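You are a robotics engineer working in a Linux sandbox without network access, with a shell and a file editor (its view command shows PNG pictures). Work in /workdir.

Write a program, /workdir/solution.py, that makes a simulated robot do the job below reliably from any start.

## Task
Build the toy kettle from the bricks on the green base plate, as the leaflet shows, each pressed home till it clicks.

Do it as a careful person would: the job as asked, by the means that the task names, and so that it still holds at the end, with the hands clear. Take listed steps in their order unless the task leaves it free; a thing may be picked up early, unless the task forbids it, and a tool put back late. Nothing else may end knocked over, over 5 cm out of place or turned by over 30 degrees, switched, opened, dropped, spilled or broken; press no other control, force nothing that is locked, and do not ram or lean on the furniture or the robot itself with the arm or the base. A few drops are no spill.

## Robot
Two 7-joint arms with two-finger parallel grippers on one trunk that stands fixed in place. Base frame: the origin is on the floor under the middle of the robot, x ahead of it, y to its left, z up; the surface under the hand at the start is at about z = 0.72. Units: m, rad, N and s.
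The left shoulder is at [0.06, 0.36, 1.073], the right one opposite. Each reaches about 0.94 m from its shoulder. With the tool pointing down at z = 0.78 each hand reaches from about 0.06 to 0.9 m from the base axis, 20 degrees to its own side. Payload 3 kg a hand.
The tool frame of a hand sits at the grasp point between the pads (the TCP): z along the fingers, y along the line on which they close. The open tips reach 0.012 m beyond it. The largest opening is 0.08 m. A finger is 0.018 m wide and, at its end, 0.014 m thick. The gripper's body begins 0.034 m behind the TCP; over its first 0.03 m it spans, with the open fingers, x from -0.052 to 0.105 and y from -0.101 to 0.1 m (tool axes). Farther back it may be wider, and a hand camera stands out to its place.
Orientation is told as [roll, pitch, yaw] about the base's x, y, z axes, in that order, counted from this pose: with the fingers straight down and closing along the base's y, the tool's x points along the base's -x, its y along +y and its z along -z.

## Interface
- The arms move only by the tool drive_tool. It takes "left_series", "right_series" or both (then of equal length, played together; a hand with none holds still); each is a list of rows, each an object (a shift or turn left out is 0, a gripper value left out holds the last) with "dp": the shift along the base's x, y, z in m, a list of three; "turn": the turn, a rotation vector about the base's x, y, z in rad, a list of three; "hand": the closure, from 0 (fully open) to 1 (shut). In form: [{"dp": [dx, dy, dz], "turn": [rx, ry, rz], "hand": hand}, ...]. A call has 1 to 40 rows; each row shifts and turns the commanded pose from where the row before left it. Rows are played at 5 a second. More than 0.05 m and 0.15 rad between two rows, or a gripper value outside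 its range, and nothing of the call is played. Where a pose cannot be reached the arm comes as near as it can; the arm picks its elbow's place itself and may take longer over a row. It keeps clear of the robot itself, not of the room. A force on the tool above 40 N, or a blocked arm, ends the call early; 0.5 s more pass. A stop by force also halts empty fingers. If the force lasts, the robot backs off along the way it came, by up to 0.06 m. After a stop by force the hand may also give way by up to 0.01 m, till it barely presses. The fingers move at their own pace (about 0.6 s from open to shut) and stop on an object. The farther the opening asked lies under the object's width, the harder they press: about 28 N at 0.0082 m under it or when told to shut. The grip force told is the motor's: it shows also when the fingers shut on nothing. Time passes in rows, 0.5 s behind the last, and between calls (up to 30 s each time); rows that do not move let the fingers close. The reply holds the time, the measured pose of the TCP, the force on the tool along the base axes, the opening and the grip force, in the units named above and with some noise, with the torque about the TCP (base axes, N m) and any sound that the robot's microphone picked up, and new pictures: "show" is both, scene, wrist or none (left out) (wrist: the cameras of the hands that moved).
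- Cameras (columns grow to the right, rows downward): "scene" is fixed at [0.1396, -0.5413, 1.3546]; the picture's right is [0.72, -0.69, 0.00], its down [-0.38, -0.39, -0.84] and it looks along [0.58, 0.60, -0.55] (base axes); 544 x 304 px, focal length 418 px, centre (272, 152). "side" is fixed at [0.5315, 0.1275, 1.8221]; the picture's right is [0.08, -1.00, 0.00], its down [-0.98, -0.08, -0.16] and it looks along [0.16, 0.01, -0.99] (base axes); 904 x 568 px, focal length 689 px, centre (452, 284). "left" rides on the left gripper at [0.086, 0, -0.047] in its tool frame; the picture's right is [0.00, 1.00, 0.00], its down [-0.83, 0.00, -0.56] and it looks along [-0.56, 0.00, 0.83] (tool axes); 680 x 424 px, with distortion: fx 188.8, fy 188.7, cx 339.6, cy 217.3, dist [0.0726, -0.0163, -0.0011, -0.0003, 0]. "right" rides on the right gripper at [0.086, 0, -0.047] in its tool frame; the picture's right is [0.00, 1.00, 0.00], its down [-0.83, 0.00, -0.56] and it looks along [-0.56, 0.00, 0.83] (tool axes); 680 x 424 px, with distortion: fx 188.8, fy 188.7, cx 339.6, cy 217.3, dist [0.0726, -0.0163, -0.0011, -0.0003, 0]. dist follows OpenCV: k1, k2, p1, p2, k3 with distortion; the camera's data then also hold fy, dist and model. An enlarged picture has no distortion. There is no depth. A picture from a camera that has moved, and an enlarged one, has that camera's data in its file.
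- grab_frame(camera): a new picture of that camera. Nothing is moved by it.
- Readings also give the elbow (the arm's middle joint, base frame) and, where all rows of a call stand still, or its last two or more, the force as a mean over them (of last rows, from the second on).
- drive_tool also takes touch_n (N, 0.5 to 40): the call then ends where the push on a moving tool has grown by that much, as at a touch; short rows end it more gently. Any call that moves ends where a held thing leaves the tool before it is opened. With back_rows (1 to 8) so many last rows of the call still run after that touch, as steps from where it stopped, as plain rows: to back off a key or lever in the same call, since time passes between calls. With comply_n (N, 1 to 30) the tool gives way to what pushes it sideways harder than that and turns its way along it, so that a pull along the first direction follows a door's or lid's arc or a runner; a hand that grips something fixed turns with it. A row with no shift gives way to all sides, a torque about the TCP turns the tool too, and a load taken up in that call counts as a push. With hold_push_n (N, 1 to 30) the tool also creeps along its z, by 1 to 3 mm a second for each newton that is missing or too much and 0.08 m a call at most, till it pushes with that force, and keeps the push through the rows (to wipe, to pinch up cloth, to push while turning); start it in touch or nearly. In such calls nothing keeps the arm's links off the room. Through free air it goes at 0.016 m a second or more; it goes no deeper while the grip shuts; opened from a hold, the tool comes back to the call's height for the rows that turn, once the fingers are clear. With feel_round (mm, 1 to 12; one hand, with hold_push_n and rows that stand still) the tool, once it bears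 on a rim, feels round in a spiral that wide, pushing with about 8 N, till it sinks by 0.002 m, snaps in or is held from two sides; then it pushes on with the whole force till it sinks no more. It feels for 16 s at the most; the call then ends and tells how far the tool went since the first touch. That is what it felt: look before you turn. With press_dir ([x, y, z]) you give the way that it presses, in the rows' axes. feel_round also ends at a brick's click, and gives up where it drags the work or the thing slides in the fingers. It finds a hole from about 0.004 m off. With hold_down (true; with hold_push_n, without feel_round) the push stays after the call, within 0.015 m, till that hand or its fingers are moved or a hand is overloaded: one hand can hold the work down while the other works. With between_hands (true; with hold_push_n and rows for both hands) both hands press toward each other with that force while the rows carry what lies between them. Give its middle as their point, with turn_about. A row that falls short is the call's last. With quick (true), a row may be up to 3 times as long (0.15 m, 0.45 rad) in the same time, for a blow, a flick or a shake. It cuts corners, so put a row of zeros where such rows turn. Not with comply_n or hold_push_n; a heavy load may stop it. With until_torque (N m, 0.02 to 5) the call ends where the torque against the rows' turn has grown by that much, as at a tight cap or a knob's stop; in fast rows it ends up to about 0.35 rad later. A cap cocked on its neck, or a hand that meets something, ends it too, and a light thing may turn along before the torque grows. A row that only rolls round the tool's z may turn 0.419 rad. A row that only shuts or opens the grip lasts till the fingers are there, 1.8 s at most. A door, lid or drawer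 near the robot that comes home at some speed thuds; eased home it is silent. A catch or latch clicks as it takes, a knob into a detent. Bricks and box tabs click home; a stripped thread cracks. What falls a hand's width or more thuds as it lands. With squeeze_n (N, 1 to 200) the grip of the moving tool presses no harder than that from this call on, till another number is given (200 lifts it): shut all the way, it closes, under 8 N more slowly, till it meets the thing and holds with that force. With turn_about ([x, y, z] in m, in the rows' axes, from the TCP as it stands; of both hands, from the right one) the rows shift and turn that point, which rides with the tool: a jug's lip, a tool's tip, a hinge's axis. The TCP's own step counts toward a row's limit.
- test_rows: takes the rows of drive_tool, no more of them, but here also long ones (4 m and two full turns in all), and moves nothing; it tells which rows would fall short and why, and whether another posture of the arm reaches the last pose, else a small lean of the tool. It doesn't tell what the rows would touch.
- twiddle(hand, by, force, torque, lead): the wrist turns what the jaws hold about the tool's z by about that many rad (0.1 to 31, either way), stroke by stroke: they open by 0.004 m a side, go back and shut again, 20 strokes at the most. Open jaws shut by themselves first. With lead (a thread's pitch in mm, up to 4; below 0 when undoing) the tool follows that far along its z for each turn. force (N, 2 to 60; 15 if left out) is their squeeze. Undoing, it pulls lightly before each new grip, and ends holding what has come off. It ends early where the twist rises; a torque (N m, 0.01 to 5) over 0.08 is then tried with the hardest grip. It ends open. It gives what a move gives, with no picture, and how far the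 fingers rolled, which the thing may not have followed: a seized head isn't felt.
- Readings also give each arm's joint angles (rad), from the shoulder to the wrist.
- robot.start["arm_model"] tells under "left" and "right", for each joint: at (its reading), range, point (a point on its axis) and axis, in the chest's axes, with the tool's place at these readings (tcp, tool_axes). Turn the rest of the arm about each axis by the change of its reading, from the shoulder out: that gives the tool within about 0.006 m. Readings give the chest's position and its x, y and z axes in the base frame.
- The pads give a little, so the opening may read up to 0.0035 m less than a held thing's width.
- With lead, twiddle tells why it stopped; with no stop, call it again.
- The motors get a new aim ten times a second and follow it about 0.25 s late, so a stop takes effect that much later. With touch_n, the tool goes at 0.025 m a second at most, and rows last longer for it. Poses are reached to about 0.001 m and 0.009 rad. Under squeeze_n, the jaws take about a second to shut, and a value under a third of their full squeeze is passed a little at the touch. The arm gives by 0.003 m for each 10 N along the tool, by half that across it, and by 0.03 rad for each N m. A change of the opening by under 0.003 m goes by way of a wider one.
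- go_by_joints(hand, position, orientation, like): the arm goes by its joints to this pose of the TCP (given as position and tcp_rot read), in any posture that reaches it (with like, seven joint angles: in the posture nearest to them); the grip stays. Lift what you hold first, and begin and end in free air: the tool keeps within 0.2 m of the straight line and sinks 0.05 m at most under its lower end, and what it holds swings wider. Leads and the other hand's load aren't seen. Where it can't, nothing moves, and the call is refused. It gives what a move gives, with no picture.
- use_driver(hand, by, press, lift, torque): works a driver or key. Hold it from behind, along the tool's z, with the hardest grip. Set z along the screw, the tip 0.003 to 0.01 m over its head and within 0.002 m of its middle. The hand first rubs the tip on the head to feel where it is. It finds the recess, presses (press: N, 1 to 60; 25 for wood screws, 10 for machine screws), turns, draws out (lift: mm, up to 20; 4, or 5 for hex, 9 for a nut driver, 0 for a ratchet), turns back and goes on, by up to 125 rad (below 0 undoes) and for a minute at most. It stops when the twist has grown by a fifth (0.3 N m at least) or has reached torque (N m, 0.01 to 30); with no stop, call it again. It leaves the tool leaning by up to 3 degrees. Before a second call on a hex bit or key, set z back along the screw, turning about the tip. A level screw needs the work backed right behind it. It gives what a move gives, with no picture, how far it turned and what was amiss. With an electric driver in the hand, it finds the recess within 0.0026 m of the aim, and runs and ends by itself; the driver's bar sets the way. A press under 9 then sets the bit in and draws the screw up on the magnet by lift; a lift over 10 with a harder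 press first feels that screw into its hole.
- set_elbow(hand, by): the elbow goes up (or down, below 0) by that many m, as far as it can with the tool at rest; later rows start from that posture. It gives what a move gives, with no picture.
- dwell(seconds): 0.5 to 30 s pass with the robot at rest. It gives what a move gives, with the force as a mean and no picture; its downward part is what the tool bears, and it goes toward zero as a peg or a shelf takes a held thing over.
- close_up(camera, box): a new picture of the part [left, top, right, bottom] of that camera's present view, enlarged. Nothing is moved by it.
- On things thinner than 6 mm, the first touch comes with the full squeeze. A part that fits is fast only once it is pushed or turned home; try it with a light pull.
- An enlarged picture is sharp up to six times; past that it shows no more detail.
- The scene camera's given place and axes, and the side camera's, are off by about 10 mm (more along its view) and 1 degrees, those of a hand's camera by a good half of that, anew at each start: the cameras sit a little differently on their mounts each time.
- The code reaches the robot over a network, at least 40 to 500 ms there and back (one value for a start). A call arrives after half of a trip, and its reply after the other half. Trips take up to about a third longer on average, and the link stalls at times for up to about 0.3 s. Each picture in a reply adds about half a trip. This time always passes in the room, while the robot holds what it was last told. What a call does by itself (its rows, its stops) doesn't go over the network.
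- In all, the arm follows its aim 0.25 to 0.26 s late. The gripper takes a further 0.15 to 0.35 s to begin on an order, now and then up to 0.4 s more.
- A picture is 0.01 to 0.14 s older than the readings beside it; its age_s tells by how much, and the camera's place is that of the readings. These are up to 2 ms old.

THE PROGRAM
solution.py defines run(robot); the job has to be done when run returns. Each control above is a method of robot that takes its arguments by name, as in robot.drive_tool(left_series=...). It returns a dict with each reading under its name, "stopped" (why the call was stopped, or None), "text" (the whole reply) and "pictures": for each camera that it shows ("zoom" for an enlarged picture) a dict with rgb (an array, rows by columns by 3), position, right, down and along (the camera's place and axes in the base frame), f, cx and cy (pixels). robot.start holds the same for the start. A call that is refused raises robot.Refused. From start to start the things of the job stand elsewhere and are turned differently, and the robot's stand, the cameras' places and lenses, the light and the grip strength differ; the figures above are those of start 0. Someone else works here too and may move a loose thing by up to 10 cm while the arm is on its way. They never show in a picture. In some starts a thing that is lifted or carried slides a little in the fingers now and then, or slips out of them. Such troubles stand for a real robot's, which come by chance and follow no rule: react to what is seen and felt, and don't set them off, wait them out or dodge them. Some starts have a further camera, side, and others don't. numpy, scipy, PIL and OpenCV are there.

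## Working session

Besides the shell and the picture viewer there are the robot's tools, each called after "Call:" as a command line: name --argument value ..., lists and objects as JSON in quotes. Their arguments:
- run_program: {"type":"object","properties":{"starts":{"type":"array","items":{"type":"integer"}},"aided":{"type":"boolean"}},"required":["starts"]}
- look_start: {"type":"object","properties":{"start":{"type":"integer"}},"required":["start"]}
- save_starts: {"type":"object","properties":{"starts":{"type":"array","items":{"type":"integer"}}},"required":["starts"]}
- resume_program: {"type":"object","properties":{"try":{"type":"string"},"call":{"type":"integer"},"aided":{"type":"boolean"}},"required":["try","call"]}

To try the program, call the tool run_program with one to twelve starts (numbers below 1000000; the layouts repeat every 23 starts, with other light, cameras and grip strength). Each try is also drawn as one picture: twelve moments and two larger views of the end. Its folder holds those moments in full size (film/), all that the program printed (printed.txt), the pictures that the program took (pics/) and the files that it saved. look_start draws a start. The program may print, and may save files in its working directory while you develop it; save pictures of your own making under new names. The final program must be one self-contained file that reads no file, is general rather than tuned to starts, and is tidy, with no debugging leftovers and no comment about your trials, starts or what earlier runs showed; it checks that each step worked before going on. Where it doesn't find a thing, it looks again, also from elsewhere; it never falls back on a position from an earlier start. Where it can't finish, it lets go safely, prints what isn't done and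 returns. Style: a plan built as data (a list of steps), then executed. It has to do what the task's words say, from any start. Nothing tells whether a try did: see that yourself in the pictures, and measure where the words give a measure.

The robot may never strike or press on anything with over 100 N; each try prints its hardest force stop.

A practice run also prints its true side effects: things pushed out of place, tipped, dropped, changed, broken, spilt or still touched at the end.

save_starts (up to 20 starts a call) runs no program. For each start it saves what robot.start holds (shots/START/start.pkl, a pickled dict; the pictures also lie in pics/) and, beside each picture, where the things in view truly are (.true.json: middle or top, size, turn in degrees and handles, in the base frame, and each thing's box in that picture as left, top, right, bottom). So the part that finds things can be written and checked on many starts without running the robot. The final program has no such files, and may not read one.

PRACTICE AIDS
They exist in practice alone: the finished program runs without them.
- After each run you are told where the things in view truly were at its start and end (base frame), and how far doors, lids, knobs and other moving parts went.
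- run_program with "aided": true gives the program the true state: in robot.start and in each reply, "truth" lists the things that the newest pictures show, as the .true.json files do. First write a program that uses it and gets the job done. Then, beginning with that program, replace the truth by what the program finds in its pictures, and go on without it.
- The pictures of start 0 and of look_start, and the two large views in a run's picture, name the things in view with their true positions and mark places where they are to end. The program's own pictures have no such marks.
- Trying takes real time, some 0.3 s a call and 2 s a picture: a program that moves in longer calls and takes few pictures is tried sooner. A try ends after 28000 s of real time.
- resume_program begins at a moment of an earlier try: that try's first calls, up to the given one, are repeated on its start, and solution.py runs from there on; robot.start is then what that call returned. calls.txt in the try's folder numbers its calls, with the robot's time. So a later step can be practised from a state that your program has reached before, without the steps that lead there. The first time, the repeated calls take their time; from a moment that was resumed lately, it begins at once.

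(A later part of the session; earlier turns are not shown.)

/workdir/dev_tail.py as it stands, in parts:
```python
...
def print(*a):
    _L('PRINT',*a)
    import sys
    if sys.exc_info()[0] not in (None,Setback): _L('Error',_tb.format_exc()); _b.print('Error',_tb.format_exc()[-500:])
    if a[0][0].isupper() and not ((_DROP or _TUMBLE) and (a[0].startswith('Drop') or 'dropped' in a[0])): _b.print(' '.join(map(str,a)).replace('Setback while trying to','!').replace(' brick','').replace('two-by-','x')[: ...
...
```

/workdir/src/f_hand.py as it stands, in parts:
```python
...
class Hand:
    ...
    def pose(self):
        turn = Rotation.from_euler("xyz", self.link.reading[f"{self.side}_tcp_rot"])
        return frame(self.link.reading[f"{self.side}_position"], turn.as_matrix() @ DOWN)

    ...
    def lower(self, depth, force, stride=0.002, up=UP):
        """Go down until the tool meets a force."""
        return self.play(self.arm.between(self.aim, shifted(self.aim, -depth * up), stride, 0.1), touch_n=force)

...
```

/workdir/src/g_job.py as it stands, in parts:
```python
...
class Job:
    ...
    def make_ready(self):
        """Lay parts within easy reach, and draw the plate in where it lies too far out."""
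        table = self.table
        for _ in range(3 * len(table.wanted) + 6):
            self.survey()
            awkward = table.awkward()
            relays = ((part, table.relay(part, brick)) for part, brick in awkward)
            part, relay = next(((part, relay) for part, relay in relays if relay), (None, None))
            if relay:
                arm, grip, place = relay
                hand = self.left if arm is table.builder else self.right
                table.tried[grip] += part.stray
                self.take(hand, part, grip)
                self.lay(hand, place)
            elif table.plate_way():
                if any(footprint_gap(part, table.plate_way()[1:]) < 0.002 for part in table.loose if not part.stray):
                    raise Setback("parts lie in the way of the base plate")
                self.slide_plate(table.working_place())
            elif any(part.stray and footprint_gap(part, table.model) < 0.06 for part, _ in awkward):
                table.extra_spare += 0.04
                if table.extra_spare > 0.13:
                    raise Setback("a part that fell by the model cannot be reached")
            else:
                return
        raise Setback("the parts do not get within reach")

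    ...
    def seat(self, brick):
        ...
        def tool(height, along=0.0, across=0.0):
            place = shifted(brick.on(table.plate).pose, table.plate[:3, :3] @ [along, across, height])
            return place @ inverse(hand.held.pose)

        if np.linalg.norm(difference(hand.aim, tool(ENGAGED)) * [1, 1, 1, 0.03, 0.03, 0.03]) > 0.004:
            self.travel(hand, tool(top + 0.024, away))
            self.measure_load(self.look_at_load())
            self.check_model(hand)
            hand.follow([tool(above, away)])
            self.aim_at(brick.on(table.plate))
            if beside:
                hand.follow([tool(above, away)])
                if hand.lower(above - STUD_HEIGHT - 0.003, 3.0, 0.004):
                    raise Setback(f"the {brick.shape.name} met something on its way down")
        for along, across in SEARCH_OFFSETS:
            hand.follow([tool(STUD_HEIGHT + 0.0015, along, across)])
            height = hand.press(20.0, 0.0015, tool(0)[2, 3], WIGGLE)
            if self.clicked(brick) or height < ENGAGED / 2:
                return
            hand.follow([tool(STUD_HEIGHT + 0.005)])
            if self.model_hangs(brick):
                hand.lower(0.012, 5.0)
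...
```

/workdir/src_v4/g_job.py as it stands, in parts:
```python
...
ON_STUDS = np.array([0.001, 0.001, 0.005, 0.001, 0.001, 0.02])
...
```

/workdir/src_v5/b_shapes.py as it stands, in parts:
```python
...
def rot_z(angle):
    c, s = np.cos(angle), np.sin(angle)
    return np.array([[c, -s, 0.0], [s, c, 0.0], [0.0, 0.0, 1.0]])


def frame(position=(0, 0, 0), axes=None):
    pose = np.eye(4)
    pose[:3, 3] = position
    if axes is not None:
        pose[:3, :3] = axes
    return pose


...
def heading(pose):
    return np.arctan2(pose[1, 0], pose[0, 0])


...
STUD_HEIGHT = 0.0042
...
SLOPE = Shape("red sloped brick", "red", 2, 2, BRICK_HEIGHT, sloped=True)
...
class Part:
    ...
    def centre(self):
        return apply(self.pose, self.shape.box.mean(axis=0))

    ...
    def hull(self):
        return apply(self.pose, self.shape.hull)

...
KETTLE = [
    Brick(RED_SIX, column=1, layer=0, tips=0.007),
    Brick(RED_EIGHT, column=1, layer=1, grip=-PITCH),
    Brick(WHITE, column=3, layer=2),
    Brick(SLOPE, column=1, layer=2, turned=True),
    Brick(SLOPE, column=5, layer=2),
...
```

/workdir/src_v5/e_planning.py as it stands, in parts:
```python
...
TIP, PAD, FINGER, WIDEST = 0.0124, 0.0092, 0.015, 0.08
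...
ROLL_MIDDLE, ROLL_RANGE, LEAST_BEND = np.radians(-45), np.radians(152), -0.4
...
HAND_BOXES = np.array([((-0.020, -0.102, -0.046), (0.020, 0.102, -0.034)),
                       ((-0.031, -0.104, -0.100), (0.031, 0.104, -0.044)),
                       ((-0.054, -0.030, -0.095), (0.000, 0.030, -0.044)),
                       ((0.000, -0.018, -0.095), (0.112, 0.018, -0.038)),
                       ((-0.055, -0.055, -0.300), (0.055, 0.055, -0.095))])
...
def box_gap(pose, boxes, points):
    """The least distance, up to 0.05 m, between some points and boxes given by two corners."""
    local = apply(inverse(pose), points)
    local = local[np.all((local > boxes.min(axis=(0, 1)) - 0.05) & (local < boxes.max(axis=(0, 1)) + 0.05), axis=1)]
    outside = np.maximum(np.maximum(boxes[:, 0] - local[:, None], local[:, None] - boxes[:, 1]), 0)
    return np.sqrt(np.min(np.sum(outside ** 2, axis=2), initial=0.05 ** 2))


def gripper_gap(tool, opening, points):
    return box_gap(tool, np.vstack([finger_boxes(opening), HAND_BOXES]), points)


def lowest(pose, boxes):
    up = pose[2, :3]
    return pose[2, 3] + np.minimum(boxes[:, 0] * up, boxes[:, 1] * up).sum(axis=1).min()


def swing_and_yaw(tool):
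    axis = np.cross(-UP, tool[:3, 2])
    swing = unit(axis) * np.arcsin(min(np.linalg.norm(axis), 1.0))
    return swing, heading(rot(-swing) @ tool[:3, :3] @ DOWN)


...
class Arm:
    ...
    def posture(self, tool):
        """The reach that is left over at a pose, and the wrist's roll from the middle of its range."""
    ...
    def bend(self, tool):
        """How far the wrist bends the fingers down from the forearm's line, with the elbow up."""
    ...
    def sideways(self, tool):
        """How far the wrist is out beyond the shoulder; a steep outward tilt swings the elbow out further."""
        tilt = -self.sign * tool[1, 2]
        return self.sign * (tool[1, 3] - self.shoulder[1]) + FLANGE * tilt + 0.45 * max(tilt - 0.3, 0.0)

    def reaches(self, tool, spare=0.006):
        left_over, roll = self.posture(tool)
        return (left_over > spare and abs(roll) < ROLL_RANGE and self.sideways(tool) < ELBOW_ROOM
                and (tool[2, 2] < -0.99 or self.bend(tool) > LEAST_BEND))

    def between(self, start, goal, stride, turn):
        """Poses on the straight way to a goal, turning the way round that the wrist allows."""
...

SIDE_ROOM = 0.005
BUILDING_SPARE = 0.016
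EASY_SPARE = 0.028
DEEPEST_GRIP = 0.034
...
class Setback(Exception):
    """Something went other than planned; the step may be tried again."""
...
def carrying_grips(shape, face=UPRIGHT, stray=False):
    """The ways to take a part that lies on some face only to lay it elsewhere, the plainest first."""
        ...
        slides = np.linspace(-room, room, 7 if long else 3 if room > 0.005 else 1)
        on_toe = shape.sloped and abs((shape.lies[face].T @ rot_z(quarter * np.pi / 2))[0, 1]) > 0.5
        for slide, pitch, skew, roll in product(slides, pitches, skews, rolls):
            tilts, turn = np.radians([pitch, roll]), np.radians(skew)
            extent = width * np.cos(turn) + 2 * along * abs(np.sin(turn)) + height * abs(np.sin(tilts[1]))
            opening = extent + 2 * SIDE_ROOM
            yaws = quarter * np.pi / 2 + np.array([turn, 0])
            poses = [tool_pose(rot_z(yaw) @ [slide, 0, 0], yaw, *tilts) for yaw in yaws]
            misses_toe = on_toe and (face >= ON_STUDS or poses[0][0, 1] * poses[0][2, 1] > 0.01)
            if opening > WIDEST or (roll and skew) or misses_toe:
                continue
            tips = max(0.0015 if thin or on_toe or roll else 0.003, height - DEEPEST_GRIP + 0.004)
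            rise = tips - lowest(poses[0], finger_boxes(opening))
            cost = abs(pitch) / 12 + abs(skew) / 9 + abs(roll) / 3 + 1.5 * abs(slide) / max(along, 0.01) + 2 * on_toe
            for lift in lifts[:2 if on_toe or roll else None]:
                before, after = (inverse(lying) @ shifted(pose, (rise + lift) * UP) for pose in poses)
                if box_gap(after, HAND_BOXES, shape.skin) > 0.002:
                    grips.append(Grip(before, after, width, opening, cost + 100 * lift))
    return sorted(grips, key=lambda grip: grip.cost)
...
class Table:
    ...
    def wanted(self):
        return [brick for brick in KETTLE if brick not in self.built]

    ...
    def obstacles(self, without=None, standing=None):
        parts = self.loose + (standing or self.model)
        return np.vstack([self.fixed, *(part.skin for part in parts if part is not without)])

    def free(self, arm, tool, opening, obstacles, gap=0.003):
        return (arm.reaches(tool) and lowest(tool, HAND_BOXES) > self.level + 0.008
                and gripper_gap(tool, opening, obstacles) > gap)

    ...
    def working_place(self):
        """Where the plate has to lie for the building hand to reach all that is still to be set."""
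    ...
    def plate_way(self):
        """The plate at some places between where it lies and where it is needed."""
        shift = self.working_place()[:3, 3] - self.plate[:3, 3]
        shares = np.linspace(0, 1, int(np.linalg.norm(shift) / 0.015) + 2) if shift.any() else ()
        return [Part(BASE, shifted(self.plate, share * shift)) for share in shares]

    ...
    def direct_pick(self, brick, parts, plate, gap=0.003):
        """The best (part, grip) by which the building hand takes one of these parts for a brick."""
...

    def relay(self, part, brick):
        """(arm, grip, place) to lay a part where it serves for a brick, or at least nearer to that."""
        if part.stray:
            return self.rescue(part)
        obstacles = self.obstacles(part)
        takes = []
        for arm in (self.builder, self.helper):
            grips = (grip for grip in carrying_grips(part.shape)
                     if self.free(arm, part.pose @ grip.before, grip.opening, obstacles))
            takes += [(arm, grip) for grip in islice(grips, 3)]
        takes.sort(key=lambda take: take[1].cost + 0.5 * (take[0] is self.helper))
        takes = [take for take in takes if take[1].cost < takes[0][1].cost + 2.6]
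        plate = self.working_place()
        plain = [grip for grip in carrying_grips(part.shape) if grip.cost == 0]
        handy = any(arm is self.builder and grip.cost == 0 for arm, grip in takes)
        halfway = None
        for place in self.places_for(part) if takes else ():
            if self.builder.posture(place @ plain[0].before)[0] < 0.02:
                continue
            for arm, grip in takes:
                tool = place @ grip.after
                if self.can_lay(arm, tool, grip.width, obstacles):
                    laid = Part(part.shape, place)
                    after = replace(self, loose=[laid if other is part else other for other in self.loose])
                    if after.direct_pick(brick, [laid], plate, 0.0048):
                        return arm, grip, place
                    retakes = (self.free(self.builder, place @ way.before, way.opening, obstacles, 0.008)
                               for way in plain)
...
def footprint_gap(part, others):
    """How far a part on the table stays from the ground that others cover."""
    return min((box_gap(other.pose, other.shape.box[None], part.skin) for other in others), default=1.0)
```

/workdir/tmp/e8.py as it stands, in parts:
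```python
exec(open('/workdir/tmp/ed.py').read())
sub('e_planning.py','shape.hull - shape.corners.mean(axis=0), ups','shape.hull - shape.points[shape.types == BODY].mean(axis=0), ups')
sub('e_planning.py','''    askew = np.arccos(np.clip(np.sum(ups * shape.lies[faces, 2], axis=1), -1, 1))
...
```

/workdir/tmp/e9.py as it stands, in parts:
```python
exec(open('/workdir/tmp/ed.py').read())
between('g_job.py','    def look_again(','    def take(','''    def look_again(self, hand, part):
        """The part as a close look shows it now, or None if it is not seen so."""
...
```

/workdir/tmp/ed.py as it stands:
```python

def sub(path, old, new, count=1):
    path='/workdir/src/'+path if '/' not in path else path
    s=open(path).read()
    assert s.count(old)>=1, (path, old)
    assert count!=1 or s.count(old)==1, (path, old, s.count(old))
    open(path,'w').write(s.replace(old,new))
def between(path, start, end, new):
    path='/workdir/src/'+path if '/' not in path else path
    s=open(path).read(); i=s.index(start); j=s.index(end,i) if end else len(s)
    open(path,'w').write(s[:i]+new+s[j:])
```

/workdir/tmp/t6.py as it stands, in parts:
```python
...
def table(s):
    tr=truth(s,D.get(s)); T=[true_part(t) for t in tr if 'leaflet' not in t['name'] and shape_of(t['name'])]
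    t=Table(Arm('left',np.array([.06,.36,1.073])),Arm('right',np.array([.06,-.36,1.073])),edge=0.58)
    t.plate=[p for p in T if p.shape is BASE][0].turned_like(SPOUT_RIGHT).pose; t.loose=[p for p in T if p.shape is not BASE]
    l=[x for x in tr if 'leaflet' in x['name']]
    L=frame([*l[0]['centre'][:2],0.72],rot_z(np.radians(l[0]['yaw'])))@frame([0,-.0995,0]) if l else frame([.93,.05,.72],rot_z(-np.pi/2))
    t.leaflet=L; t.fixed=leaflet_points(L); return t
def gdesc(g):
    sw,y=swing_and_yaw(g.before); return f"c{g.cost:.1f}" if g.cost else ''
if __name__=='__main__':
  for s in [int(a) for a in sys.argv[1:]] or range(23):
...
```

View /workdir/tmp/g.png

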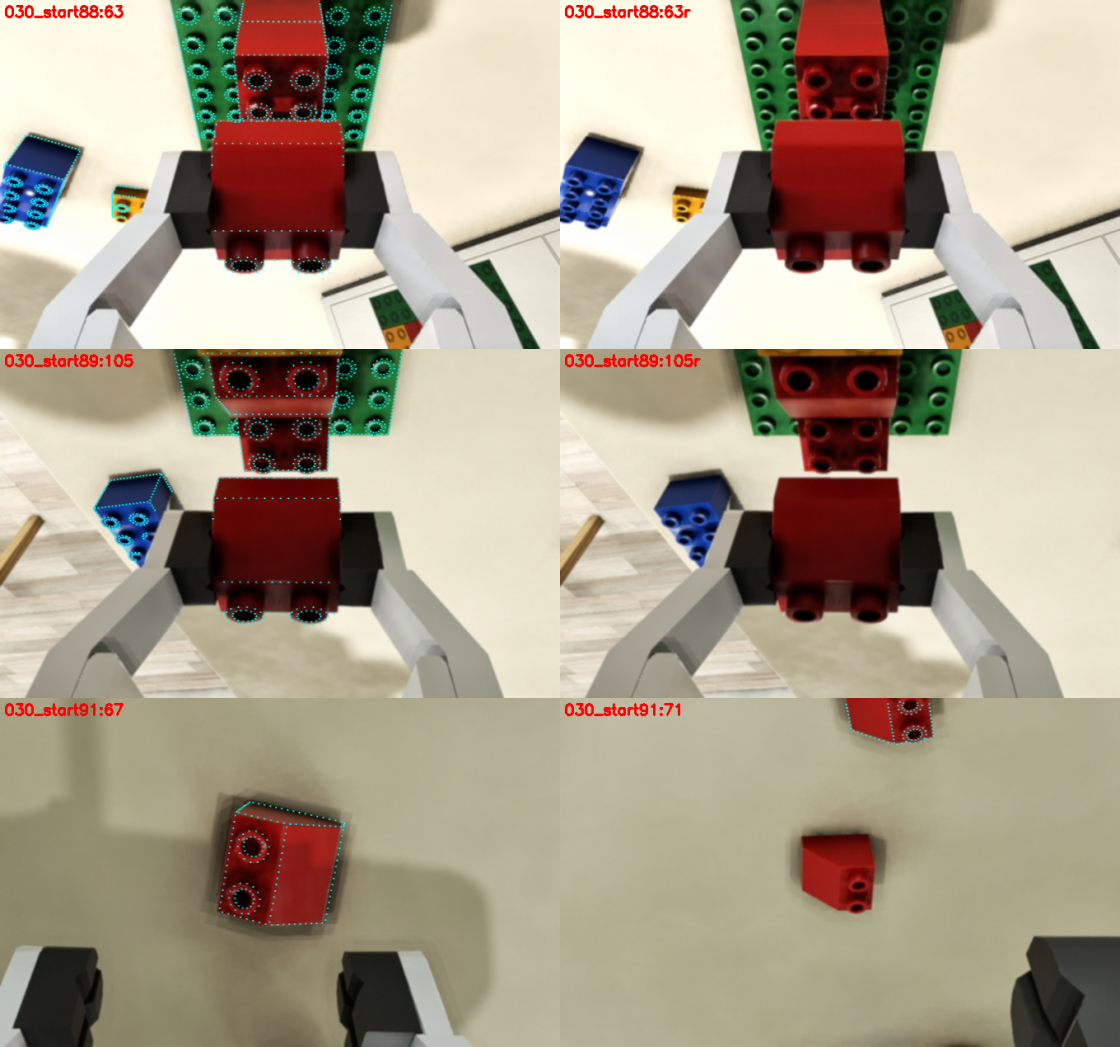

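```bash
cd /workdir && cat > tmp/t31.py <<'E'
exec(open('/workdir/tmp/t6.py').read().split("if __name__")[0])
t=table(22); p=max((p for p in t.loose if p.shape is SLOPE),key=lambda p:p.pose[0,3]); print(p.pose[:3,3],np.degrees(heading(p.pose)))
ob=t.obstacles(p); a=t.builder
for g in carrying_grips(SLOPE):
    T=p.pose@g.before; sp,roll=a.posture(T)
    if sp>-0.002 and abs(roll)<ROLL_RANGE:
        sw,y=swing_and_yaw(g.before); print(f'c{g.cost:.1f}',(g.before[:3,3]*1e3).round(1),np.degrees(sw).round(),round(np.degrees(y)),f'spare {sp*1e3:.1f} side {a.sideways(T):.2f} bend {a.bend(T):.2f} low {lowest(T,HAND_BOXES)-.72:.3f} gap {gripper_gap(T,g.opening,ob)*1e3:.1f}',t.free(a,T,g.opening,ob))
E
python tmp/t31.py; python - <<'E'
import glob,re
for d in sorted(glob.glob('/workdir/runs/02[4-9]*')+glob.glob('/workdir/runs/030*')):
    try: L=open(d+'/log.txt').read().split('\n')
    except: continue
    for i,l in enumerate(L):
        m=re.search(r'take (\w+) <(.{14}) \[\s*([-0-9.]+)\s+([-0-9.]+)\s+([-0-9.]+)\s*\] ([-0-9.]+) q.*<grip c([0-9.]+) (.*)>',l)
        if m and float(m[3])>880 and abs(float(m[5])-719.5)<1.5:
            res=''
            for k in L[i+1:i+16]:
                if 'PRINT S' in k: res+=' FAIL '+k.split(':')[-1]; break
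                if ' lay ' in k or ' seat ' in k: break
                mm=re.search(r'\. [lr] 2 .*err (\[[^]]*\]).*F (\[[^]]*\]) o([0-9.]+)',k)
                if mm: res=f'F {mm[2]} o{mm[3]}'
            print(d[-11:],m[2][:9],m[3][:3],m[6],'c'+m[7],re.sub(' +',' ',m[8]),res)
E
```

```text
[0.93 0.38 0.72] -111.0
c6.7 [ 0.   0.  16.9] [35.  9. -0.] -75 spare 2.8 side 0.03 bend 0.34 low 0.021 gap 5.7 False
c6.9 [ 2.5 -9.5 16.8] [27.  7. -0.] -75 spare 2.2 side 0.03 bend 0.53 low 0.030 gap 7.6 False
c7.3 [ 0.   0.  16.8] [43. 11. -0.] -75 spare 7.3 side 0.04 bend 0.11 low 0.011 gap 0.0 False
c7.6 [ 2.5 -9.5 16.9] [35.  9. -0.] -75 spare 12.1 side 0.04 bend 0.25 low 0.021 gap 0.2 False
c7.7 [ 8.7 -4.6 18.3] [21. 39. -0.] -28 spare 1.0 side -0.08 bend 0.41 low 0.012 gap 5.1 False
c8.1 [ 0.   0.  16.9] [32. 17. -0.] -62 spare 3.0 side 0.01 bend 0.34 low 0.021 gap 3.7 False
c8.3 [-2.5  9.5 16.8] [43. 11. -0.] -75 spare -1.8 side 0.04 bend 0.25 low 0.011 gap 5.6 False
c8.3 [ 2.5 -9.5 16.8] [43. 11. -0.] -75 spare 16.4 side 0.04 bend 0.04 low 0.011 gap 0.0 False
c8.4 [ 4.6 -8.7 16.8] [25. 13. -0.] -62 spare 2.5 side 0.01 bend 0.52 low 0.030 gap 6.9 False
c8.8 [ 0.   0.  16.8] [39. 21. -0.] -62 spare 7.4 side 0.00 bend 0.11 low 0.011 gap 0.0 False
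c9.0 [ 4.6 -8.7 16.9] [32. 17. -0.] -62 spare 12.3 side 0.01 bend 0.25 low 0.021 gap 0.0 False
c9.7 [-4.6  8.7 16.8] [39. 21. -0.] -62 spare -1.8 side 0.01 bend 0.24 low 0.011 gap 3.9 False
c9.7 [ 4.6 -8.7 16.8] [39. 21. -0.] -62 spare 16.5 side 0.00 bend 0.04 low 0.011 gap 0.0 False
c10.3 [ 0.  0. 27.] [27. 19. -0.] -85 spare 1.6 side -0.00 bend 0.46 low 0.018 gap 19.0 False
c10.6 [-0.  -9.8 27.2] [19. 18. -0.] -87 spare -1.4 side -0.01 bend 0.68 low 0.021 gap 23.4 False
c11.0 [ 0.   0.  26.3] [35. 19. -0.] -84 spare 8.7 side 0.00 bend 0.21 low 0.015 gap 10.0 True
c11.3 [-0.  -9.8 27. ] [27. 19. -0.] -85 spare 10.3 side -0.00 bend 0.36 low 0.018 gap 14.2 True
c11.7 [ 0.   0.  25.1] [42. 20. -0.] -83 spare 10.6 side 0.01 bend 0.03 low 0.011 gap 2.9 False
c11.9 [ 0.   9.8 26.3] [35. 19. -0.] -84 spare 0.0 side 0.00 bend 0.35 low 0.015 gap 17.5 False
c11.9 [-0.  -9.8 26.3] [35. 19. -0.] -84 spare 17.3 side 0.01 bend 0.15 low 0.015 gap 4.8 True
c12.6 [ 0.   9.8 25.1] [42. 20. -0.] -83 spare 2.1 side 0.01 bend 0.12 low 0.011 gap 10.0 False
c12.6 [-0.  -9.8 25.1] [42. 20. -0.] -83 spare 19.1 side 0.01 bend -0.03 low 0.011 gap 0.0 False
025_start48 red slope 938 -76.6 c7.6 [-2.54 -9.47 16.94] sw[35. -9. 0.] y-105 o49 F [-0.1, 1.5, 0.3] o30.6
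025_start49 red slope 887 -92.1 c3.7 [ 0. 0. 16.3] sw[20. -0. 0.] y-90 o42 F [0.2, 0.8, -0.3] o31.1
025_start51 red slope 926 -114.8 c6.7 [ 0. 0. 16.94] sw[35. 9. -0.] y-75 o49 F [1.3, -0.3, 0.0] o30.8
026_start52 red slope 880 -89.0 c3.0 [ 0. 0. 15.54] sw[12. -0. 0.] y90 o42 F [0.3, -0.7, 0.6] o31.0
026_start52 red slope 909 89.3 c4.3 [ 0. 0. 16.77] sw[-28. 0. 0.] y90 o42 F [0.1, -1.0, -0.2] o31.1
026_start54 red slope 906 -105.6 c6.0 [ 0. 0. 16.77] sw[27. 7. -0.] y-75 o49 F [-0.5, 0.5, -0.4] o31.1
026_start57 red slope 925 -58.5 c5.7 [ 0. 0. 16.81] sw[44. -0. 0.] y-90 o42 F [0.1, -1.0, -0.1] o30.8
026_start58 red two-b 884 85.2 c6.0 [ 0. 0. 25.27] sw[-18. 0. 0.] y180 o48 F [0.5, -0.5, -0.2] o30.2
026_start61 red slope 913 114.9 c5.0 [ 0. 0. 16.94] sw[-36. 0. 0.] y90 o42 F [-0.2, -0.3, 0.5] o31.0
026_start63 red slope 885 -115.2 c3.3 [ 0. 0. 17.8] sw[ 5. 19. -0.] y-15 o49 F [-0.4, 0.1, -0.1] o31.1
027_start64 red slope 922 -76.9 c5.3 [-0. -9.8 16.77] sw[28. -0. 0.] y-90 o42 F [-0.2, 0.5, -0.2] o30.5
027_start65 red slope 938 -88.6 c5.9 [-0. -9.8 16.94] sw[36. -0. 0.] y-90 o42 F [1.0, -0.6, 0.1] o31.2
027_start66 red two-b 901 76.6 c6.7 [-23.87 0. 25.47] sw[-18. -0. 0.] y0 o49 F [-0.5, 0.5, 3.1] o29.1
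027_start66 red slope 936 -107.6 c7.6 [ 2.54 -9.47 16.94] sw[35. 9. -0.] y-75 o49 F [-0.7, 0.6, 0.3] o31.1
027_start68 red slope 935 -110.4 c11.7 [ 0. 0. 25.14] sw[42. 20. -0.] y-83 o49 F [-1.9, -0.6, 16.4] o16.4 FAIL  the fingers missed the red sloped brick
027_start70 blue arch 893 101.8 c3.9 [ 0. 9.8 18.44] sw[-36. 0. 0.] y90 o74 F [0.1, 0.9, 0.1] o63.1
027_start70 red slope 913 -56.5 c5.0 [ 0. 0. 16.94] sw[36. -0. 0.] y-90 o42 F [-1.8, 0.4, 0.6] o30.9
027_start71 red slope 937 -76.1 c9.9 [-0. -9.8 21.4] sw[ 44. -11. 0.] y-94 o46 F [1.1, 1.9, 9.7] o21.1 FAIL  the fingers missed the red sloped brick
027_start71 red slope 939 -66.4 c11.9 [-0. -9.8 26.3] sw[ 35. -19. 0.] y-96 o49 F [1.5, 0.8, 8.2] o11.5 FAIL  the fingers missed the red sloped brick
027_start72 red slope 887 -92.2 c3.7 [ 0. 0. 16.3] sw[20. -0. 0.] y-90 o42 F [0.4, 0.6, 0.5] o30.7
027_start73 red slope 885 -89.1 c3.7 [ 0. 0. 16.3] sw[20. -0. 0.] y-90 o42 F [0.0, 0.2, -0.7] o30.6
027_start73 red slope 926 84.0 c5.3 [ 0. 9.8 16.77] sw[-28. 0. 0.] y90 o42 F [-0.4, -0.4, -0.1] o30.9
027_start74 red slope 926 -114.7 c6.7 [ 0. 0. 16.94] sw[35. 9. -0.] y-75 o49 F [0.0, 0.2, -0.1] o31.0
027_start75 red slope 881 -88.9 c3.0 [ 0. 0. 15.54] sw[12. -0. 0.] y90 o42 F [0.8, 0.1, 0.0] o31.0
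027_start75 red slope 910 90.0 c4.3 [ 0. 0. 16.77] sw[-28. 0. 0.] y90 o42 F [0.8, -0.7, -0.4] o31.0
028_start77 red slope 907 -105.9 c6.3 [ 2.54 -9.47 16.3 ] sw[19. 5. -0.] y-75 o49 F [0.4, -0.3, 0.2] o31.1
028_start80 red slope 925 -58.2 c5.7 [ 0. 0. 16.81] sw[44. -0. 0.] y-90 o42 F [-0.2, 0.0, -0.4] o31.2
028_start81 red two-b 885 84.9 c6.0 [ 0. 0. 25.47] sw[-18. -0. 0.] y0 o49 F [1.5, 0.6, -0.2] o32.3
028_start82 red slope 893 -52.0 c4.3 [ 0. 0. 21.78] sw[ 10. -12. 0.] y1 o46 F [0.7, -0.2, 3.1] o32.3
028_start84 red slope 912 114.9 c5.0 [ 0. 0. 16.94] sw[-36. 0. 0.] y90 o42 F [-0.2, 0.5, -0.1] o31.1
028_start86 red slope 885 -115.2 c3.3 [ 0. 0. 17.8] sw[ 5. 19. -0.] y-15 o49  FAIL  the red sloped brick is not where it was
028_start86 red slope 932 -139.7 c7.0 [ 8.65 -4.6 18.44] sw[17. 32. -0.] y-28 o53 F [-0.8, -1.0, -0.3] o30.8
028_start87 red slope 922 -77.2 c5.3 [-0. -9.8 16.77] sw[28. -0. 0.] y-90 o42 F [0.3, 0.7, -0.1] o31.0
029_start61 red slope 913 114.7 c5.0 [ 0. 0. 16.94] sw[-36. 0. 0.] y90 o42 F [0.5, 0.2, 0.0] o31.1
029_start63 red slope 884 -115.1 c3.3 [ 0. 0. 17.8] sw[ 5. 19. -0.] y-15 o49 F [0.1, -0.2, -0.5] o30.9
029_start64 red slope 921 -76.9 c5.3 [-0. -9.8 16.77] sw[28. -0. 0.] y-90 o42 F [-0.3, 0.2, 0.2] o30.8
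029_start65 red slope 937 -88.6 c5.9 [-0. -9.8 16.94] sw[36. -0. 0.] y-90 o42 F [0.2, 0.0, 0.7] o31.0
029_start66 red slope 936 -107.7 c7.6 [ 2.54 -9.47 16.94] sw[35. 9. -0.] y-75 o49 F [0.1, -0.8, 1.2] o31.1
030_start88 red slope 939 -88.9 c6.6 [-0. -9.8 16.81] sw[44. -0. 0.] y-90 o42 F [-0.4, 0.9, 0.3] o31.2
030_start89 red slope 935 -107.5 c7.6 [ 2.54 -9.47 16.94] sw[35. 9. -0.] y-75 o49 F [0.8, -0.9, 0.1] o31.0
030_start91 red slope 934 -110.8 c11.3 [-0. -9.8 26.99] sw[27. 19. -0.] y-85 o49 F [-0.6, -0.5, 10.9] o18.1 FAIL  the fingers missed the red sloped brick
030_start93 blue arch 889 101.3 c3.9 [ 0. 9.8 18.44] sw[-36. 0. 0.] y90 o74 F [0.6, 0.7, 0.5] o63.1
030_start93 red slope 913 -56.9 c5.0 [ 0. 0. 16.94] sw[36. -0. 0.] y-90 o42 F [0.0, -0.4, -1.3] o30.9
030_start94 red slope 937 -76.2 c8.3 [-2.54 -9.47 16.81] sw[ 43. -11. 0.] y-105 o49 F [-0.2, 0.9, -0.1] o31.3
030_start95 red slope 887 -91.9 c3.9 [-0. -9.8 15.54] sw[12. -0. 0.] y90 o42 F [0.0, 0.3, -0.6] o31.2
030_start96 red slope 887 -89.4 c3.7 [ 0. 0. 16.3] sw[20. -0. 0.] y-90 o42 F [-0.4, 0.2, -0.8] o30.6
030_start96 red slope 927 83.9 c5.3 [ 0. 9.8 16.77] sw[-28. 0. 0.] y90 o42 F [0.1, 0.3, 0.3] o31.2
030_start97 red slope 926 -114.5 c6.9 [ 2.54 -9.47 16.77] sw[27. 7. -0.] y-75 o49 F [-0.1, -1.0, -0.1] o30.9
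030_start98 red slope 880 -88.9 c3.0 [ 0. 0. 15.54] sw[12. -0. 0.] y-90 o42 F [-0.1, 0.7, -0.7] o30.8
030_start98 red slope 910 90.1 c4.3 [ 0. 0. 16.77] sw[-28. 0. 0.] y90 o42 F [-0.6, -0.1, 0.3] o30.7
```

```bash
cd /workdir && python - <<'E'
import glob,re,numpy as np
for d in sorted(glob.glob('/workdir/runs/02[2-9]*')+glob.glob('/workdir/runs/030*')):
    try: L=open(d+'/log.txt').read().split('\n')
    except: continue
    last=None
    for i,l in enumerate(L):
        m=re.search(r'take (\w+) <(.{8,14}?) \[\s*([-0-9.]+)\s+([-0-9.]+)\s+([-0-9.]+)\s*\] ([-0-9.]+)',l)
        if m: last=m
        if 'PRINT S' in l and 'not where it was' in l:
            if 'model is not' in l: print(d[-11:],'MODEL', [re.sub(' +',' ',k)[-40:] for k in L[i:i+40] if re.search(r'#\d+  -> \[',k) or re.search(r'#\d+   -> \[[-0-9 .]*\] $',k)][:1]); continue
            if abs(float(last[5])-719.5)>1.5: continue
            old=np.array([float(last[3]),float(last[4])]); new=None
            for k in L[i:i+120]:
                for mm in re.finditer(r'<(.{8,14}?) \[\s*([-0-9.]+)\s+([-0-9.]+)\s+([-0-9.]+)\s*\] ([-0-9.]+)',k):
                    p=np.array([float(mm[2]),float(mm[3])])
                    if mm[1]==last[2] and np.linalg.norm(p-old)<110 and '->' in k and new is None: new=p,float(mm[5])
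            print(d[-11:],last[1],last[2][:12],old.round(),last[6],'->',new and (new[0].round(),new[1],round(np.linalg.norm(new[0]-old))))
E
```

```text
025_start51 right white two-by [ 821. -144.] 12.3 -> (array([ 752., -139.]), 20.1, 69)
026_start53 right blue arch br [756. -90.] 105.9 -> (array([689., -49.]), 104.2, 79)
026_start55 MODEL []
026_start58 left red two-by-e [885. 330.] 85.2 -> None
026_start59 left white two-by [762.  25.] 66.8 -> None
026_start59 left white two-by [762.  25.] 66.7 -> None
026_start62 right red two-by-s [ 739. -259.] 79.3 -> (array([ 724., -201.]), 68.7, 60)
027_start64 right yellow two-b [ 743. -137.] 18.7 -> (array([ 674., -206.]), 19.2, 98)
027_start66 right red two-by-s [ 811. -263.] 100.2 -> (array([ 901., -259.]), 76.6, 91)
027_start66 MODEL [' 827.2 #412 -> [-0. 0.01 0. ] ']
027_start66 left blue one-by- [747. 152.] 79.2 -> (array([747., 152.]), 79.3, 0)
027_start66 left blue one-by- [747. 152.] 79.3 -> (array([747., 152.]), 79.2, 0)
027_start66 left blue one-by- [747. 152.] 79.2 -> (array([747., 152.]), 79.2, 0)
027_start66 left blue one-by- [747. 152.] 79.2 -> (array([747., 152.]), 79.3, 0)
027_start66 left blue one-by- [747. 152.] 79.3 -> None
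027_start72 left white two-by [662.  47.] 15.3 -> (array([662.,  46.]), 15.3, 0)
027_start72 left white two-by [662.  46.] 15.3 -> (array([662.,  47.]), 15.3, 0)
027_start72 left white two-by [662.  47.] 15.3 -> (array([662.,  46.]), 15.3, 0)
027_start72 left white two-by [662.  46.] 15.3 -> (array([662.,  46.]), 15.2, 0)
027_start72 left white two-by [662.  46.] 15.2 -> (array([662.,  47.]), 15.2, 0)
027_start72 left white two-by [662.  47.] 15.2 -> (array([662.,  46.]), 15.2, 0)
027_start72 left white two-by [662.  46.] 15.2 -> None
027_start75 left red sloped b [725. 388.] -72.0 -> (array([705., 321.]), -69.5, 70)
028_start76 right red two-by-s [ 773. -221.] 94.7 -> (array([ 827., -229.]), 100.7, 54)
028_start76 MODEL [' 303.6 #173 -> [-0. -0. 0.] ']
028_start81 MODEL [' 301.9 #153 -> [ 0. -0. 0.] ']
028_start83 MODEL [' 433.7 #257 -> [-0. 0.01 0. ] ']
028_start84 MODEL [' 411.4 #234 -> [-0. 0. 0.] ']
028_start84 MODEL [' 451.4 #256 -> [ 0.01 -0. 0. ] ']
028_start86 left red sloped b [886. 398.] -115.2 -> (array([933., 320.]), -139.7, 91)
029_start60 right red two-by-s [ 730. -283.] 88.8 -> (array([ 699., -335.]), 92.0, 61)
029_start63 right red two-by-s [ 741. -255.] 92.1 -> (array([ 676., -265.]), 91.9, 66)
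029_start66 right white two-by [ 791. -113.] 18.2 -> (array([857., -83.]), 12.7, 72)
030_start89 left red two-by-s [769. 395.] 105.4 -> None
```

```bash
cd /workdir && python - <<'E'
exec(open('tmp/ed.py').read())
sub('e_planning.py','''            misses_toe = on_toe and (face >= ON_STUDS or poses[0][0, 1] * poses[0][2, 1] > 0.01)
            if opening > WIDEST or (roll and skew) or misses_toe:
''','''            if opening > WIDEST or (roll and skew) or (on_toe and (roll or face >= ON_STUDS)):
''')
sub('e_planning.py','''    def relay(self, part, brick):
        """(arm, grip, place) to lay a part where it serves for a brick, or at least nearer to that."""
''','''    def next_relay(self):
        """(part, arm, grip, place) for the next part that has to be laid elsewhere and can be, or None."""
        awkward = self.awkward()
        for part, brick in awkward:
            if relay := self.relay(part, brick):
                return part, *relay
        return next((self.clearing(part, brick) for part, brick in awkward if brick is self.wanted[0]), None)

    def clearing(self, part, brick):
        """(neighbour, arm, grip, place) to move a neighbour that keeps the hands from a part, or None."""
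        others = sorted((other for other in self.loose if other is not part),
                        key=lambda other: np.linalg.norm(other.centre - part.centre))
        for count in range(1, min(len(others), 4) + 1):
            if replace(self, loose=[part, *others[count:]]).relay(part, brick):
                for other in others[:count][::-1]:
                    use = next(use for use in self.wanted if use.shape is other.shape)
                    if relay := self.relay(other, use, away_from=part):
                        return other, *relay
        return None

    def relay(self, part, brick, away_from=None):
        """(arm, grip, place) to lay a part where it serves for a brick, or at least nearer to that."""
''')
sub('e_planning.py','''            if self.builder.posture(place @ plain[0].before)[0] < 0.02:
                continue
''','''            if (self.builder.posture(place @ plain[0].before)[0] < 0.02
                    or (away_from and np.linalg.norm(place[:3, 3] - away_from.centre) < 0.17)):
                continue
''')
between('g_job.py','''            awkward = table.awkward()
''','''                hand = self.left if arm is table.builder else self.right''','''            if relay := table.next_relay():
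                part, arm, grip, place = relay
''')
sub('g_job.py','''            elif any(part.stray and footprint_gap(part, table.model) < 0.06 for part, _ in awkward):
                table.extra_spare += 0.04
                if table.extra_spare > 0.13:
                    raise Setback("a part that fell by the model cannot be reached")
''','''            elif any((part.stray or brick is table.wanted[0]) and footprint_gap(part, table.model) < 0.06
                     for part, brick in table.awkward()):
                table.extra_spare += 0.04
                if table.extra_spare > 0.13:
                    raise Setback("a part by the model cannot be reached")
''')
sub('g_job.py','''                if hand.lower(above - STUD_HEIGHT - 0.003, 3.0, 0.004):
                    raise''','''                hand.lower(above - STUD_HEIGHT - 0.003, 4.0, 0.004)
                if hand.pose[2, 3] > tool(STUD_HEIGHT + 0.006)[2, 3]:
                    raise''')
E
./build.sh
cat > tmp/t32.py <<'E'
exec(open('/workdir/tmp/t6.py').read().split("if __name__")[0])
def disturb(t,rng):
    for _ in range(200):
        p=t.loose[rng.integers(len(t.loose))]; a=rng.uniform(0,7); d=rng.uniform(.05,.1)
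        q=Part(p.shape,frame(p.pose[:3,3]+d*np.array([np.cos(a),np.sin(a),0]),rot_z(heading(p.pose)+rng.uniform(-.45,.45))))
        others=[o for o in t.loose if o is not p]+t.model
        if footprint_gap(q,others)>0.004 and q.hull[:,0].min()>0.585 and q.centre[0]<0.94 and abs(q.centre[1])<0.49 and box_gap(q.pose,q.shape.box[None],t.fixed)>0.01 \
           and min(np.linalg.norm(q.centre[:2]-[.06,s]) for s in (.36,-.36))<0.885:
            p.pose=q.pose; return f'[{p.shape.name[:12]} {q.centre[0]:.3f} {q.centre[1]:.3f} {np.degrees(heading(q.pose)):.0f}]'
    return ''
def play(s,seed=None):
    t=table(s); msg=[]; rng=np.random.default_rng(seed); when=-1 if seed is None else rng.choice([0,0,0,1,2,3,5,7])
    for k,b in enumerate(KETTLE):
        if k==when: msg.append(disturb(t,rng))
        for _ in range(30):
            r=t.next_relay()
            if r:
                p,arm,g,place=r; blocker=not any(p is q for q,_ in t.awkward())
                msg.append(f"{arm.side[0].upper()}{'!' if blocker else ':'}{p.shape.name.split()[0][0]}{p.shape.name.split()[1][-5:]}{gdesc(g)}"); p.pose=place
            elif t.plate_way():
                if any(footprint_gap(p,t.plate_way()[1:])<0.002 for p in t.loose): return False,msg+['INWAY'],t
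                w=t.working_place(); msg.append(f'drag{np.linalg.norm(w-t.plate)*1e3:.0f}'); t.plate=w
            elif any(br is t.wanted[0] and footprint_gap(p,t.model)<0.06 for p,br in t.awkward()):
                t.extra_spare+=0.04
                if t.extra_spare>0.13: return False,msg+['BYMODEL'],t
            else: break
        else: return False,msg+['LOOP'],t
        pk=t.direct_pick(b,t.loose,t.plate)
        if not pk: return False,msg+['FAIL '+b.shape.name],t
        t.loose.remove(pk[0]); t.built.append(b); msg.append('.' if pk[1].cost==0 else '*')
    return True,msg,t
if __name__=='__main__':
    a,b=int(sys.argv[1]),int(sys.argv[2])
    for i in range(a,b):
        ok,msg,t=play(i%23,None if i<23 else i); m=' '.join(msg).replace('. ','.')
        if not ok or '!' in m or i==22: print(i,ok,m,flush=True)
    print('done')
E
export OMP_NUM_THREADS=1 OPENBLAS_NUM_THREADS=1; (timeout 560 python tmp/t32.py 0 200 > tmp/o1.txt 2>&1 &) ; timeout 560 python tmp/t32.py 200 400 > tmp/o2.txt 2>&1; sleep 10; cut -c1-210 tmp/o1.txt tmp/o2.txt
```

```text
22 True R:yy-two R:barch R:ry-six L:rlopedc0.9 R:wy-twoc1.7 .....L:rlopedc7.3 ......
done
done
```

```bash
cd /workdir && cat > tmp/t33.py <<'E'
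exec(open('/workdir/tmp/t32.py').read().split("if __name__=='__main__':\n    a,b")[0])
for i in range(30,33): print(' '.join(play(i%23,i)[1]))
def disturb(t,rng):
    far=max(t.loose,key=lambda p:p.pose[0,3]) if rng.random()<.6 else t.loose[rng.integers(len(t.loose))]; m=''
    for n in range(2):
      for _ in range(400):
        p=t.loose[rng.integers(len(t.loose))]; a=rng.uniform(0,7); d=rng.uniform(.03,.09)
        q=Part(p.shape,frame(far.pose[:3,3]+d*np.array([np.cos(a),np.sin(a),0]),rot_z(rng.uniform(0,7))))
        others=[o for o in t.loose if o is not p]+t.model
        if p is not far and footprint_gap(q,others)>0.002 and q.hull[:,0].min()>0.585 and q.centre[0]<0.93 and abs(q.centre[1])<0.49 and box_gap(q.pose,q.shape.box[None],t.fixed)>0.01 \
           and min(np.linalg.norm(q.centre[:2]-[.06,s]) for s in (.36,-.36))<0.87:
            p.pose=q.pose; m+=f'[{p.shape.name[:12]} {q.centre[0]:.3f} {q.centre[1]:.3f} {np.degrees(heading(q.pose)):.0f}]'; break
    return m
if len(sys.argv)>2:
  n=0
  for i in range(int(sys.argv[1]),int(sys.argv[2])):
    ok,msg,t=play(i%23,i); m=' '.join(msg).replace('. ','.'); n+='!' in m
    if not ok: print(i,ok,m,flush=True)
  print('done',n)
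E
export OMP_NUM_THREADS=1 OPENBLAS_NUM_THREADS=1; (timeout 560 python tmp/t33.py 0 80 > tmp/o1.txt 2>&1 &) ; timeout 560 python tmp/t33.py 80 160 > tmp/o2.txt 2>&1; sleep 15; cut -c1-230 tmp/o1.txt; tail -n +4 tmp/o2.txt | cut -c1-230
```

```text
[white two-by 0.897 -0.120 52] R:barch R:ry-six L:rlopedc0.9 R:wy-twoc6.4 . . . . . . . . . . .
L:barch R:ry-sixc0.4 L:rloped L:rloped R:wy-twoc3.7 L:rlopedc6.0 drag52 . . [yellow two-b 0.768 0.296 97] . . . . . . . . .
R:yy-two L:yy-two R:barch R:ry-six R:wy-two drag32 . . . . . . . [blue arch br 0.705 -0.078 -144] . . . .
27 False [red two-by-s 0.882 0.363 -23][yellow two-b 0.912 0.261 56] L:by-twoc0.3 R:wy-two R:barchc3.3 L:ry-sixc1.0 L:rlopedc3.7 ......L!by-two L!by-two L!by-two L!by-two L!by-two L!by-two L!by-two L!by-two L!by-two L!by-two L!by-
60 False [yellow two-b 0.836 0.465 8][red sloped b 0.925 0.360 -130] R:ry-six R:barch R:wy-two L:rlopedc3.0 ......drag28 L:barch drag40 drag40 BYMODEL
done 1
done 0
```

```bash
cd /workdir && python - <<'E'
exec(open('tmp/ed.py').read())
sub('e_planning.py','''        others = sorted((other for other in self.loose if other is not part),
                        key=lambda other: np.linalg.norm(other.centre - part.centre))
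        for count in range(1, min(len(others), 4) + 1):
            if replace(self, loose=[part, *others[count:]]).relay(part, brick):
                for other in others[:count][::-1]:
''','''        distances = {other: np.linalg.norm(other.centre - part.centre) for other in self.loose if other is not part}
        near = sorted((other for other in distances if distances[other] < HAND_ROOM), key=distances.get)
        for count in range(1, len(near) + 1):
            if replace(self, loose=[other for other in self.loose if other not in near[:count]]).relay(part, brick):
                for other in near[:count][::-1]:
''')
sub('e_planning.py','''away_from.centre) < 0.17)):''','''away_from.centre) < HAND_ROOM + 0.01)):''')
sub('e_planning.py','''SIDE_ROOM = 0.005
''','''SIDE_ROOM = 0.005
HAND_ROOM = 0.16
''')
E
./build.sh; cat > tmp/t34.py <<'E'
import sys; sys.argv=sys.argv[:1]
exec(open('/workdir/tmp/t33.py').read().replace('for i in range(30,33)','for i in []'))
for i in (27,60):
    ok,msg,t=play(i%23,i); print(ok,' '.join(msg)); print('plate',t.plate[:2,3].round(3),np.degrees(heading(t.plate)))
    for p in t.loose: print('  ',p.shape.name,p.centre.round(3).tolist(),round(np.degrees(heading(p.pose))),round(footprint_gap(p,t.model),3))
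    for p,b in t.awkward():
        ob=t.obstacles(p); print(p.shape.name,sum(t.builder.reaches(p.pose@g.before) for g in carrying_grips(p.shape)),sum(t.free(t.builder,p.pose@g.before,g.opening,ob) for g in carrying_grips(p.shape)))
E
python tmp/t34.py
```

```text
False [red two-by-s 0.882 0.363 -23][yellow two-b 0.912 0.261 56] L:by-twoc0.3 R:wy-two R:barchc3.3 L:ry-sixc1.0 L:rlopedc3.7 . . . . . . L!by-two drag28 drag40 drag36 BYMODEL
plate [0.65 0.14] -97.0
   red sloped brick [0.926, 0.299, 0.732] 84 0.05
   blue one-by-two brick [0.76, 0.345, 0.732] 158 0.05
   blue one-by-two brick [0.679, 0.393, 0.732] -172 0.05
   blue arch brick [0.64, -0.15, 0.732] -67 0.05
   yellow two-by-two plate [0.912, 0.261, 0.725] 56 0.05
yellow two-by-two plate 13 0
red sloped brick 13 0
False [yellow two-b 0.836 0.465 8][red sloped b 0.925 0.360 -130] R:ry-six R:barch R:wy-two L:rlopedc3.0 . . . . . . drag28 L:barch drag40 drag40 BYMODEL
plate [0.65 0.15] -96.00000000000001
   red sloped brick [0.925, 0.36, 0.732] -130 0.05
   yellow two-by-two plate [0.836, 0.465, 0.725] 8 0.05
   blue one-by-two brick [0.662, 0.342, 0.732] 162 0.05
   blue one-by-two brick [0.616, 0.36, 0.732] -156 0.05
   blue arch brick [0.712, -0.045, 0.732] -45 0.05
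red sloped brick 20 0
```

```bash
cd /workdir && python - <<'E'
exec(open('tmp/ed.py').read())
sub('g_job.py','''            elif any((part.stray or brick is table.wanted[0]) and footprint_gap(part, table.model) < 0.06
                     for part, brick in table.awkward()):
''','''            elif any(np.linalg.norm(part.centre - table.plate[:3, 3]) < HAND_ROOM + 0.04
                     for part, brick in table.awkward() if part.stray or brick is table.wanted[0]):
''')
E
./build.sh; W=330 ./L 030_start91 27 75 | grep -vE "^#[0-9]+ \. |inspect" | sed -E 's/two-by-/x/g; s/ 719.5[0-9]//g' | head -70; n=$(grep "should be" runs/030_start94/log.txt | head -1 | sed -E 's/.*#([0-9]+) .*/\1/'); W=200 ./L 030_start94 $((n-7)) $((n+1))
```

```text
#29 look left v9 f316
#30 tuck_elbow
#31 -> 0.12
#33 look left v10 f292
#33 SNAP 33 step 2
#35 look left v11 f292
#36 look left v12 f1129
#36 -> [<red xeig [760.6 368.98] 89.6 q0.82>] 
#37 look left v13 f1145
#37 -> [<yellow x [688.46 315.98] 77.1 q0.94>] 
#38 look left v14 f1140
#38 -> [<red sloped bri [934.04 380.6] -110.8 q0.81>] 
#39 look left v15 f1144
#39 -> [<red sloped bri [843.5 387.7] -75.4 q0.83>] 
#40 look left v16 f1143
#40 -> [<blue one-by-tw [713.86 486.37] 154.6 q0.91>] 
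#41 look left v17 f1095
#41 -> [<blue one-by-tw [625.52 288.6] 147.5 q0.92>] 
#42 look left v18 f1139
#42 -> [<red sloped bri [841.53 240.19] 96.1 q0.77>] 
#45 look right v19 f305
#46 look right v20 f1099
#46 -> [<red xsix [763.2 -268.48] 118.1 q0.90>] 
#47 look right v21 f1137
#47 -> [<blue arch bric [745.22 -86.44] 74.6 q0.88> <yellow x [706.83 -157.4] 21.6 q0.89>] 
#50 look left v22 f292
#51 look left v23 f1129
#51 -> [<red sloped bri [843.81 387.81] -75.4 q0.82> <red sloped bri [841.79 240.24] 96.1 q0.76>] 
#52 look left v24 f1131
#52 -> [<red sloped bri [841.87 240.17] 96.2 q0.76>] 
#53 look left v25 f1146
#53 -> [<red sloped bri [843.91 387.88] -75.4 q0.82>] 
#54 look left v26 f1073
#54 -> [<yellow x [688.72 316.14] 77.0 q0.91>] 
#55 look left v27 f1034
#55 -> [] 
#56 look left v28 f1034
#56 -> [<red xsix [761.03 385.18] 89.6 q0.83> <blue one-by-tw [714.24 486.73] 154.6 q0.92>] 
#57 look left v29 f707
#57 -> [<yellow x [688.56 316.09] 77.1 q0.96> <blue one-by-tw [625.71 288.75] 147.3 q0.90>] 
#58 look left v30 f695
#58 -> [] 
#59 look left v31 f690
#59 -> [] 
#62 look right v32 f306
#63 look right v33 f1085
#63 -> [<red xsix [763.13 -268.21] 118.1 q0.91>] 
#64 look right v34 f1144
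#64 -> [<white xt [846.22 -111.43] 68.9 q0.70>] 
#65 look right v35 f1148
#65 -> [] 
#66 look right v36 f1146
#66 -> [] 
#67 look right v37 f1086
#67 -> [<blue arch bric [744.98 -86.39] 74.6 q0.87> <yellow x [706.66 -157.32] 21.7 q0.90>] 
#68 look right v38 f1073
#68 -> [<red xsix [762.98 -268.19] 118.1 q0.91>] 
#69 look right v39 f1061
#69 -> [] 
#70 look right v40 f738
#70 -> [] 
#71 look right v41 f748
#71 -> [] 
#72 look right v42 f718
#72 -> [] 
#72 search_fallen 0
#75 look left v43 f294
#218 . l 3 [739. 201.5 762.] err [-0.02 0.23 -1.07] [-0.18 0.09 0.16] F [-0.3, -0.5, 0.1] o41.4 
#219 . l 7 {'touch_n': 5.0} [738.4 199.6 737.] err [-0.62 -1.67 1.33] [-0.18 0.09 0.16] F [1.3, -0.7, -0.5] o41.4 
#220 . l 2 [738.4 199.6 737.1] err [-0.62 -1.67 1.43] [-0.18 0.09 0.16] F [-0.2, -0.6, 0.9] o31.2 
#220 seat <red sloped bri c1>
#221 . l 10 [736.7 120.1 830.6] err [0.24 -1.02 1.31] [0.23 0. 0.12] F [0.1, 0.7, 0.2] o31.2 rel [1.54 -0.23 48.71] rot [0. -0.23 0.12]
#222 look left v77 f560
#222 fit red sloped q0.64 [-0.07 -0.66 -0.]
#222 fit red sloped q0.65 [-0.11 0.13 0.33]
#222 fit red sloped q0.65 [-0.36 15.14 4.11]
#222 fit red sloped q0.66 [-0.31 11.9 4.26]
#223 look left v78 f503
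#223 measure_model [<red sloped bri [736.26 120.83 813.5] 91.0 q0.00>]
#223 PRINT model 0.76
#223 -> [737.34 71.49 720.27] -89.1
#224 . l 3 [737.3 122.6 810.7] err [0.66 1.11 -0.59] [-0.24 -0.07 0.04] F [-0.4, 0.1, 0.1] o31.2 rel [3.53 -0.69 28.81] rot [-0.06 0.24 0.04]
#224 aim_at <red sloped bri [736.57 119.49 765.07] 90.9 q0.00>
#225 look left v79 f489
#225 fit red sloped q0.51 [-0.01 -0.13 0.02]
#225 fit red sloped q0.54 [-0.1 1.1 0.47]
#225 fit red sloped q0.56 [-0.36 15.98 3.93]
#225 fit red sloped q0.56 [-0.31 12.74 4.22]
#225 PRINT Setback while trying to set the red sloped brick at column 2: the red sloped brick is not as it should be in the fingers
#225 recover
#226 . l 5 [736.5 120.7 866.5] err [-0.14 -0.79 0.21] [-0.24 -0.07 0.04] F [-0.4, 0.2, -0.1] o31.2 
#226 refind_model
```

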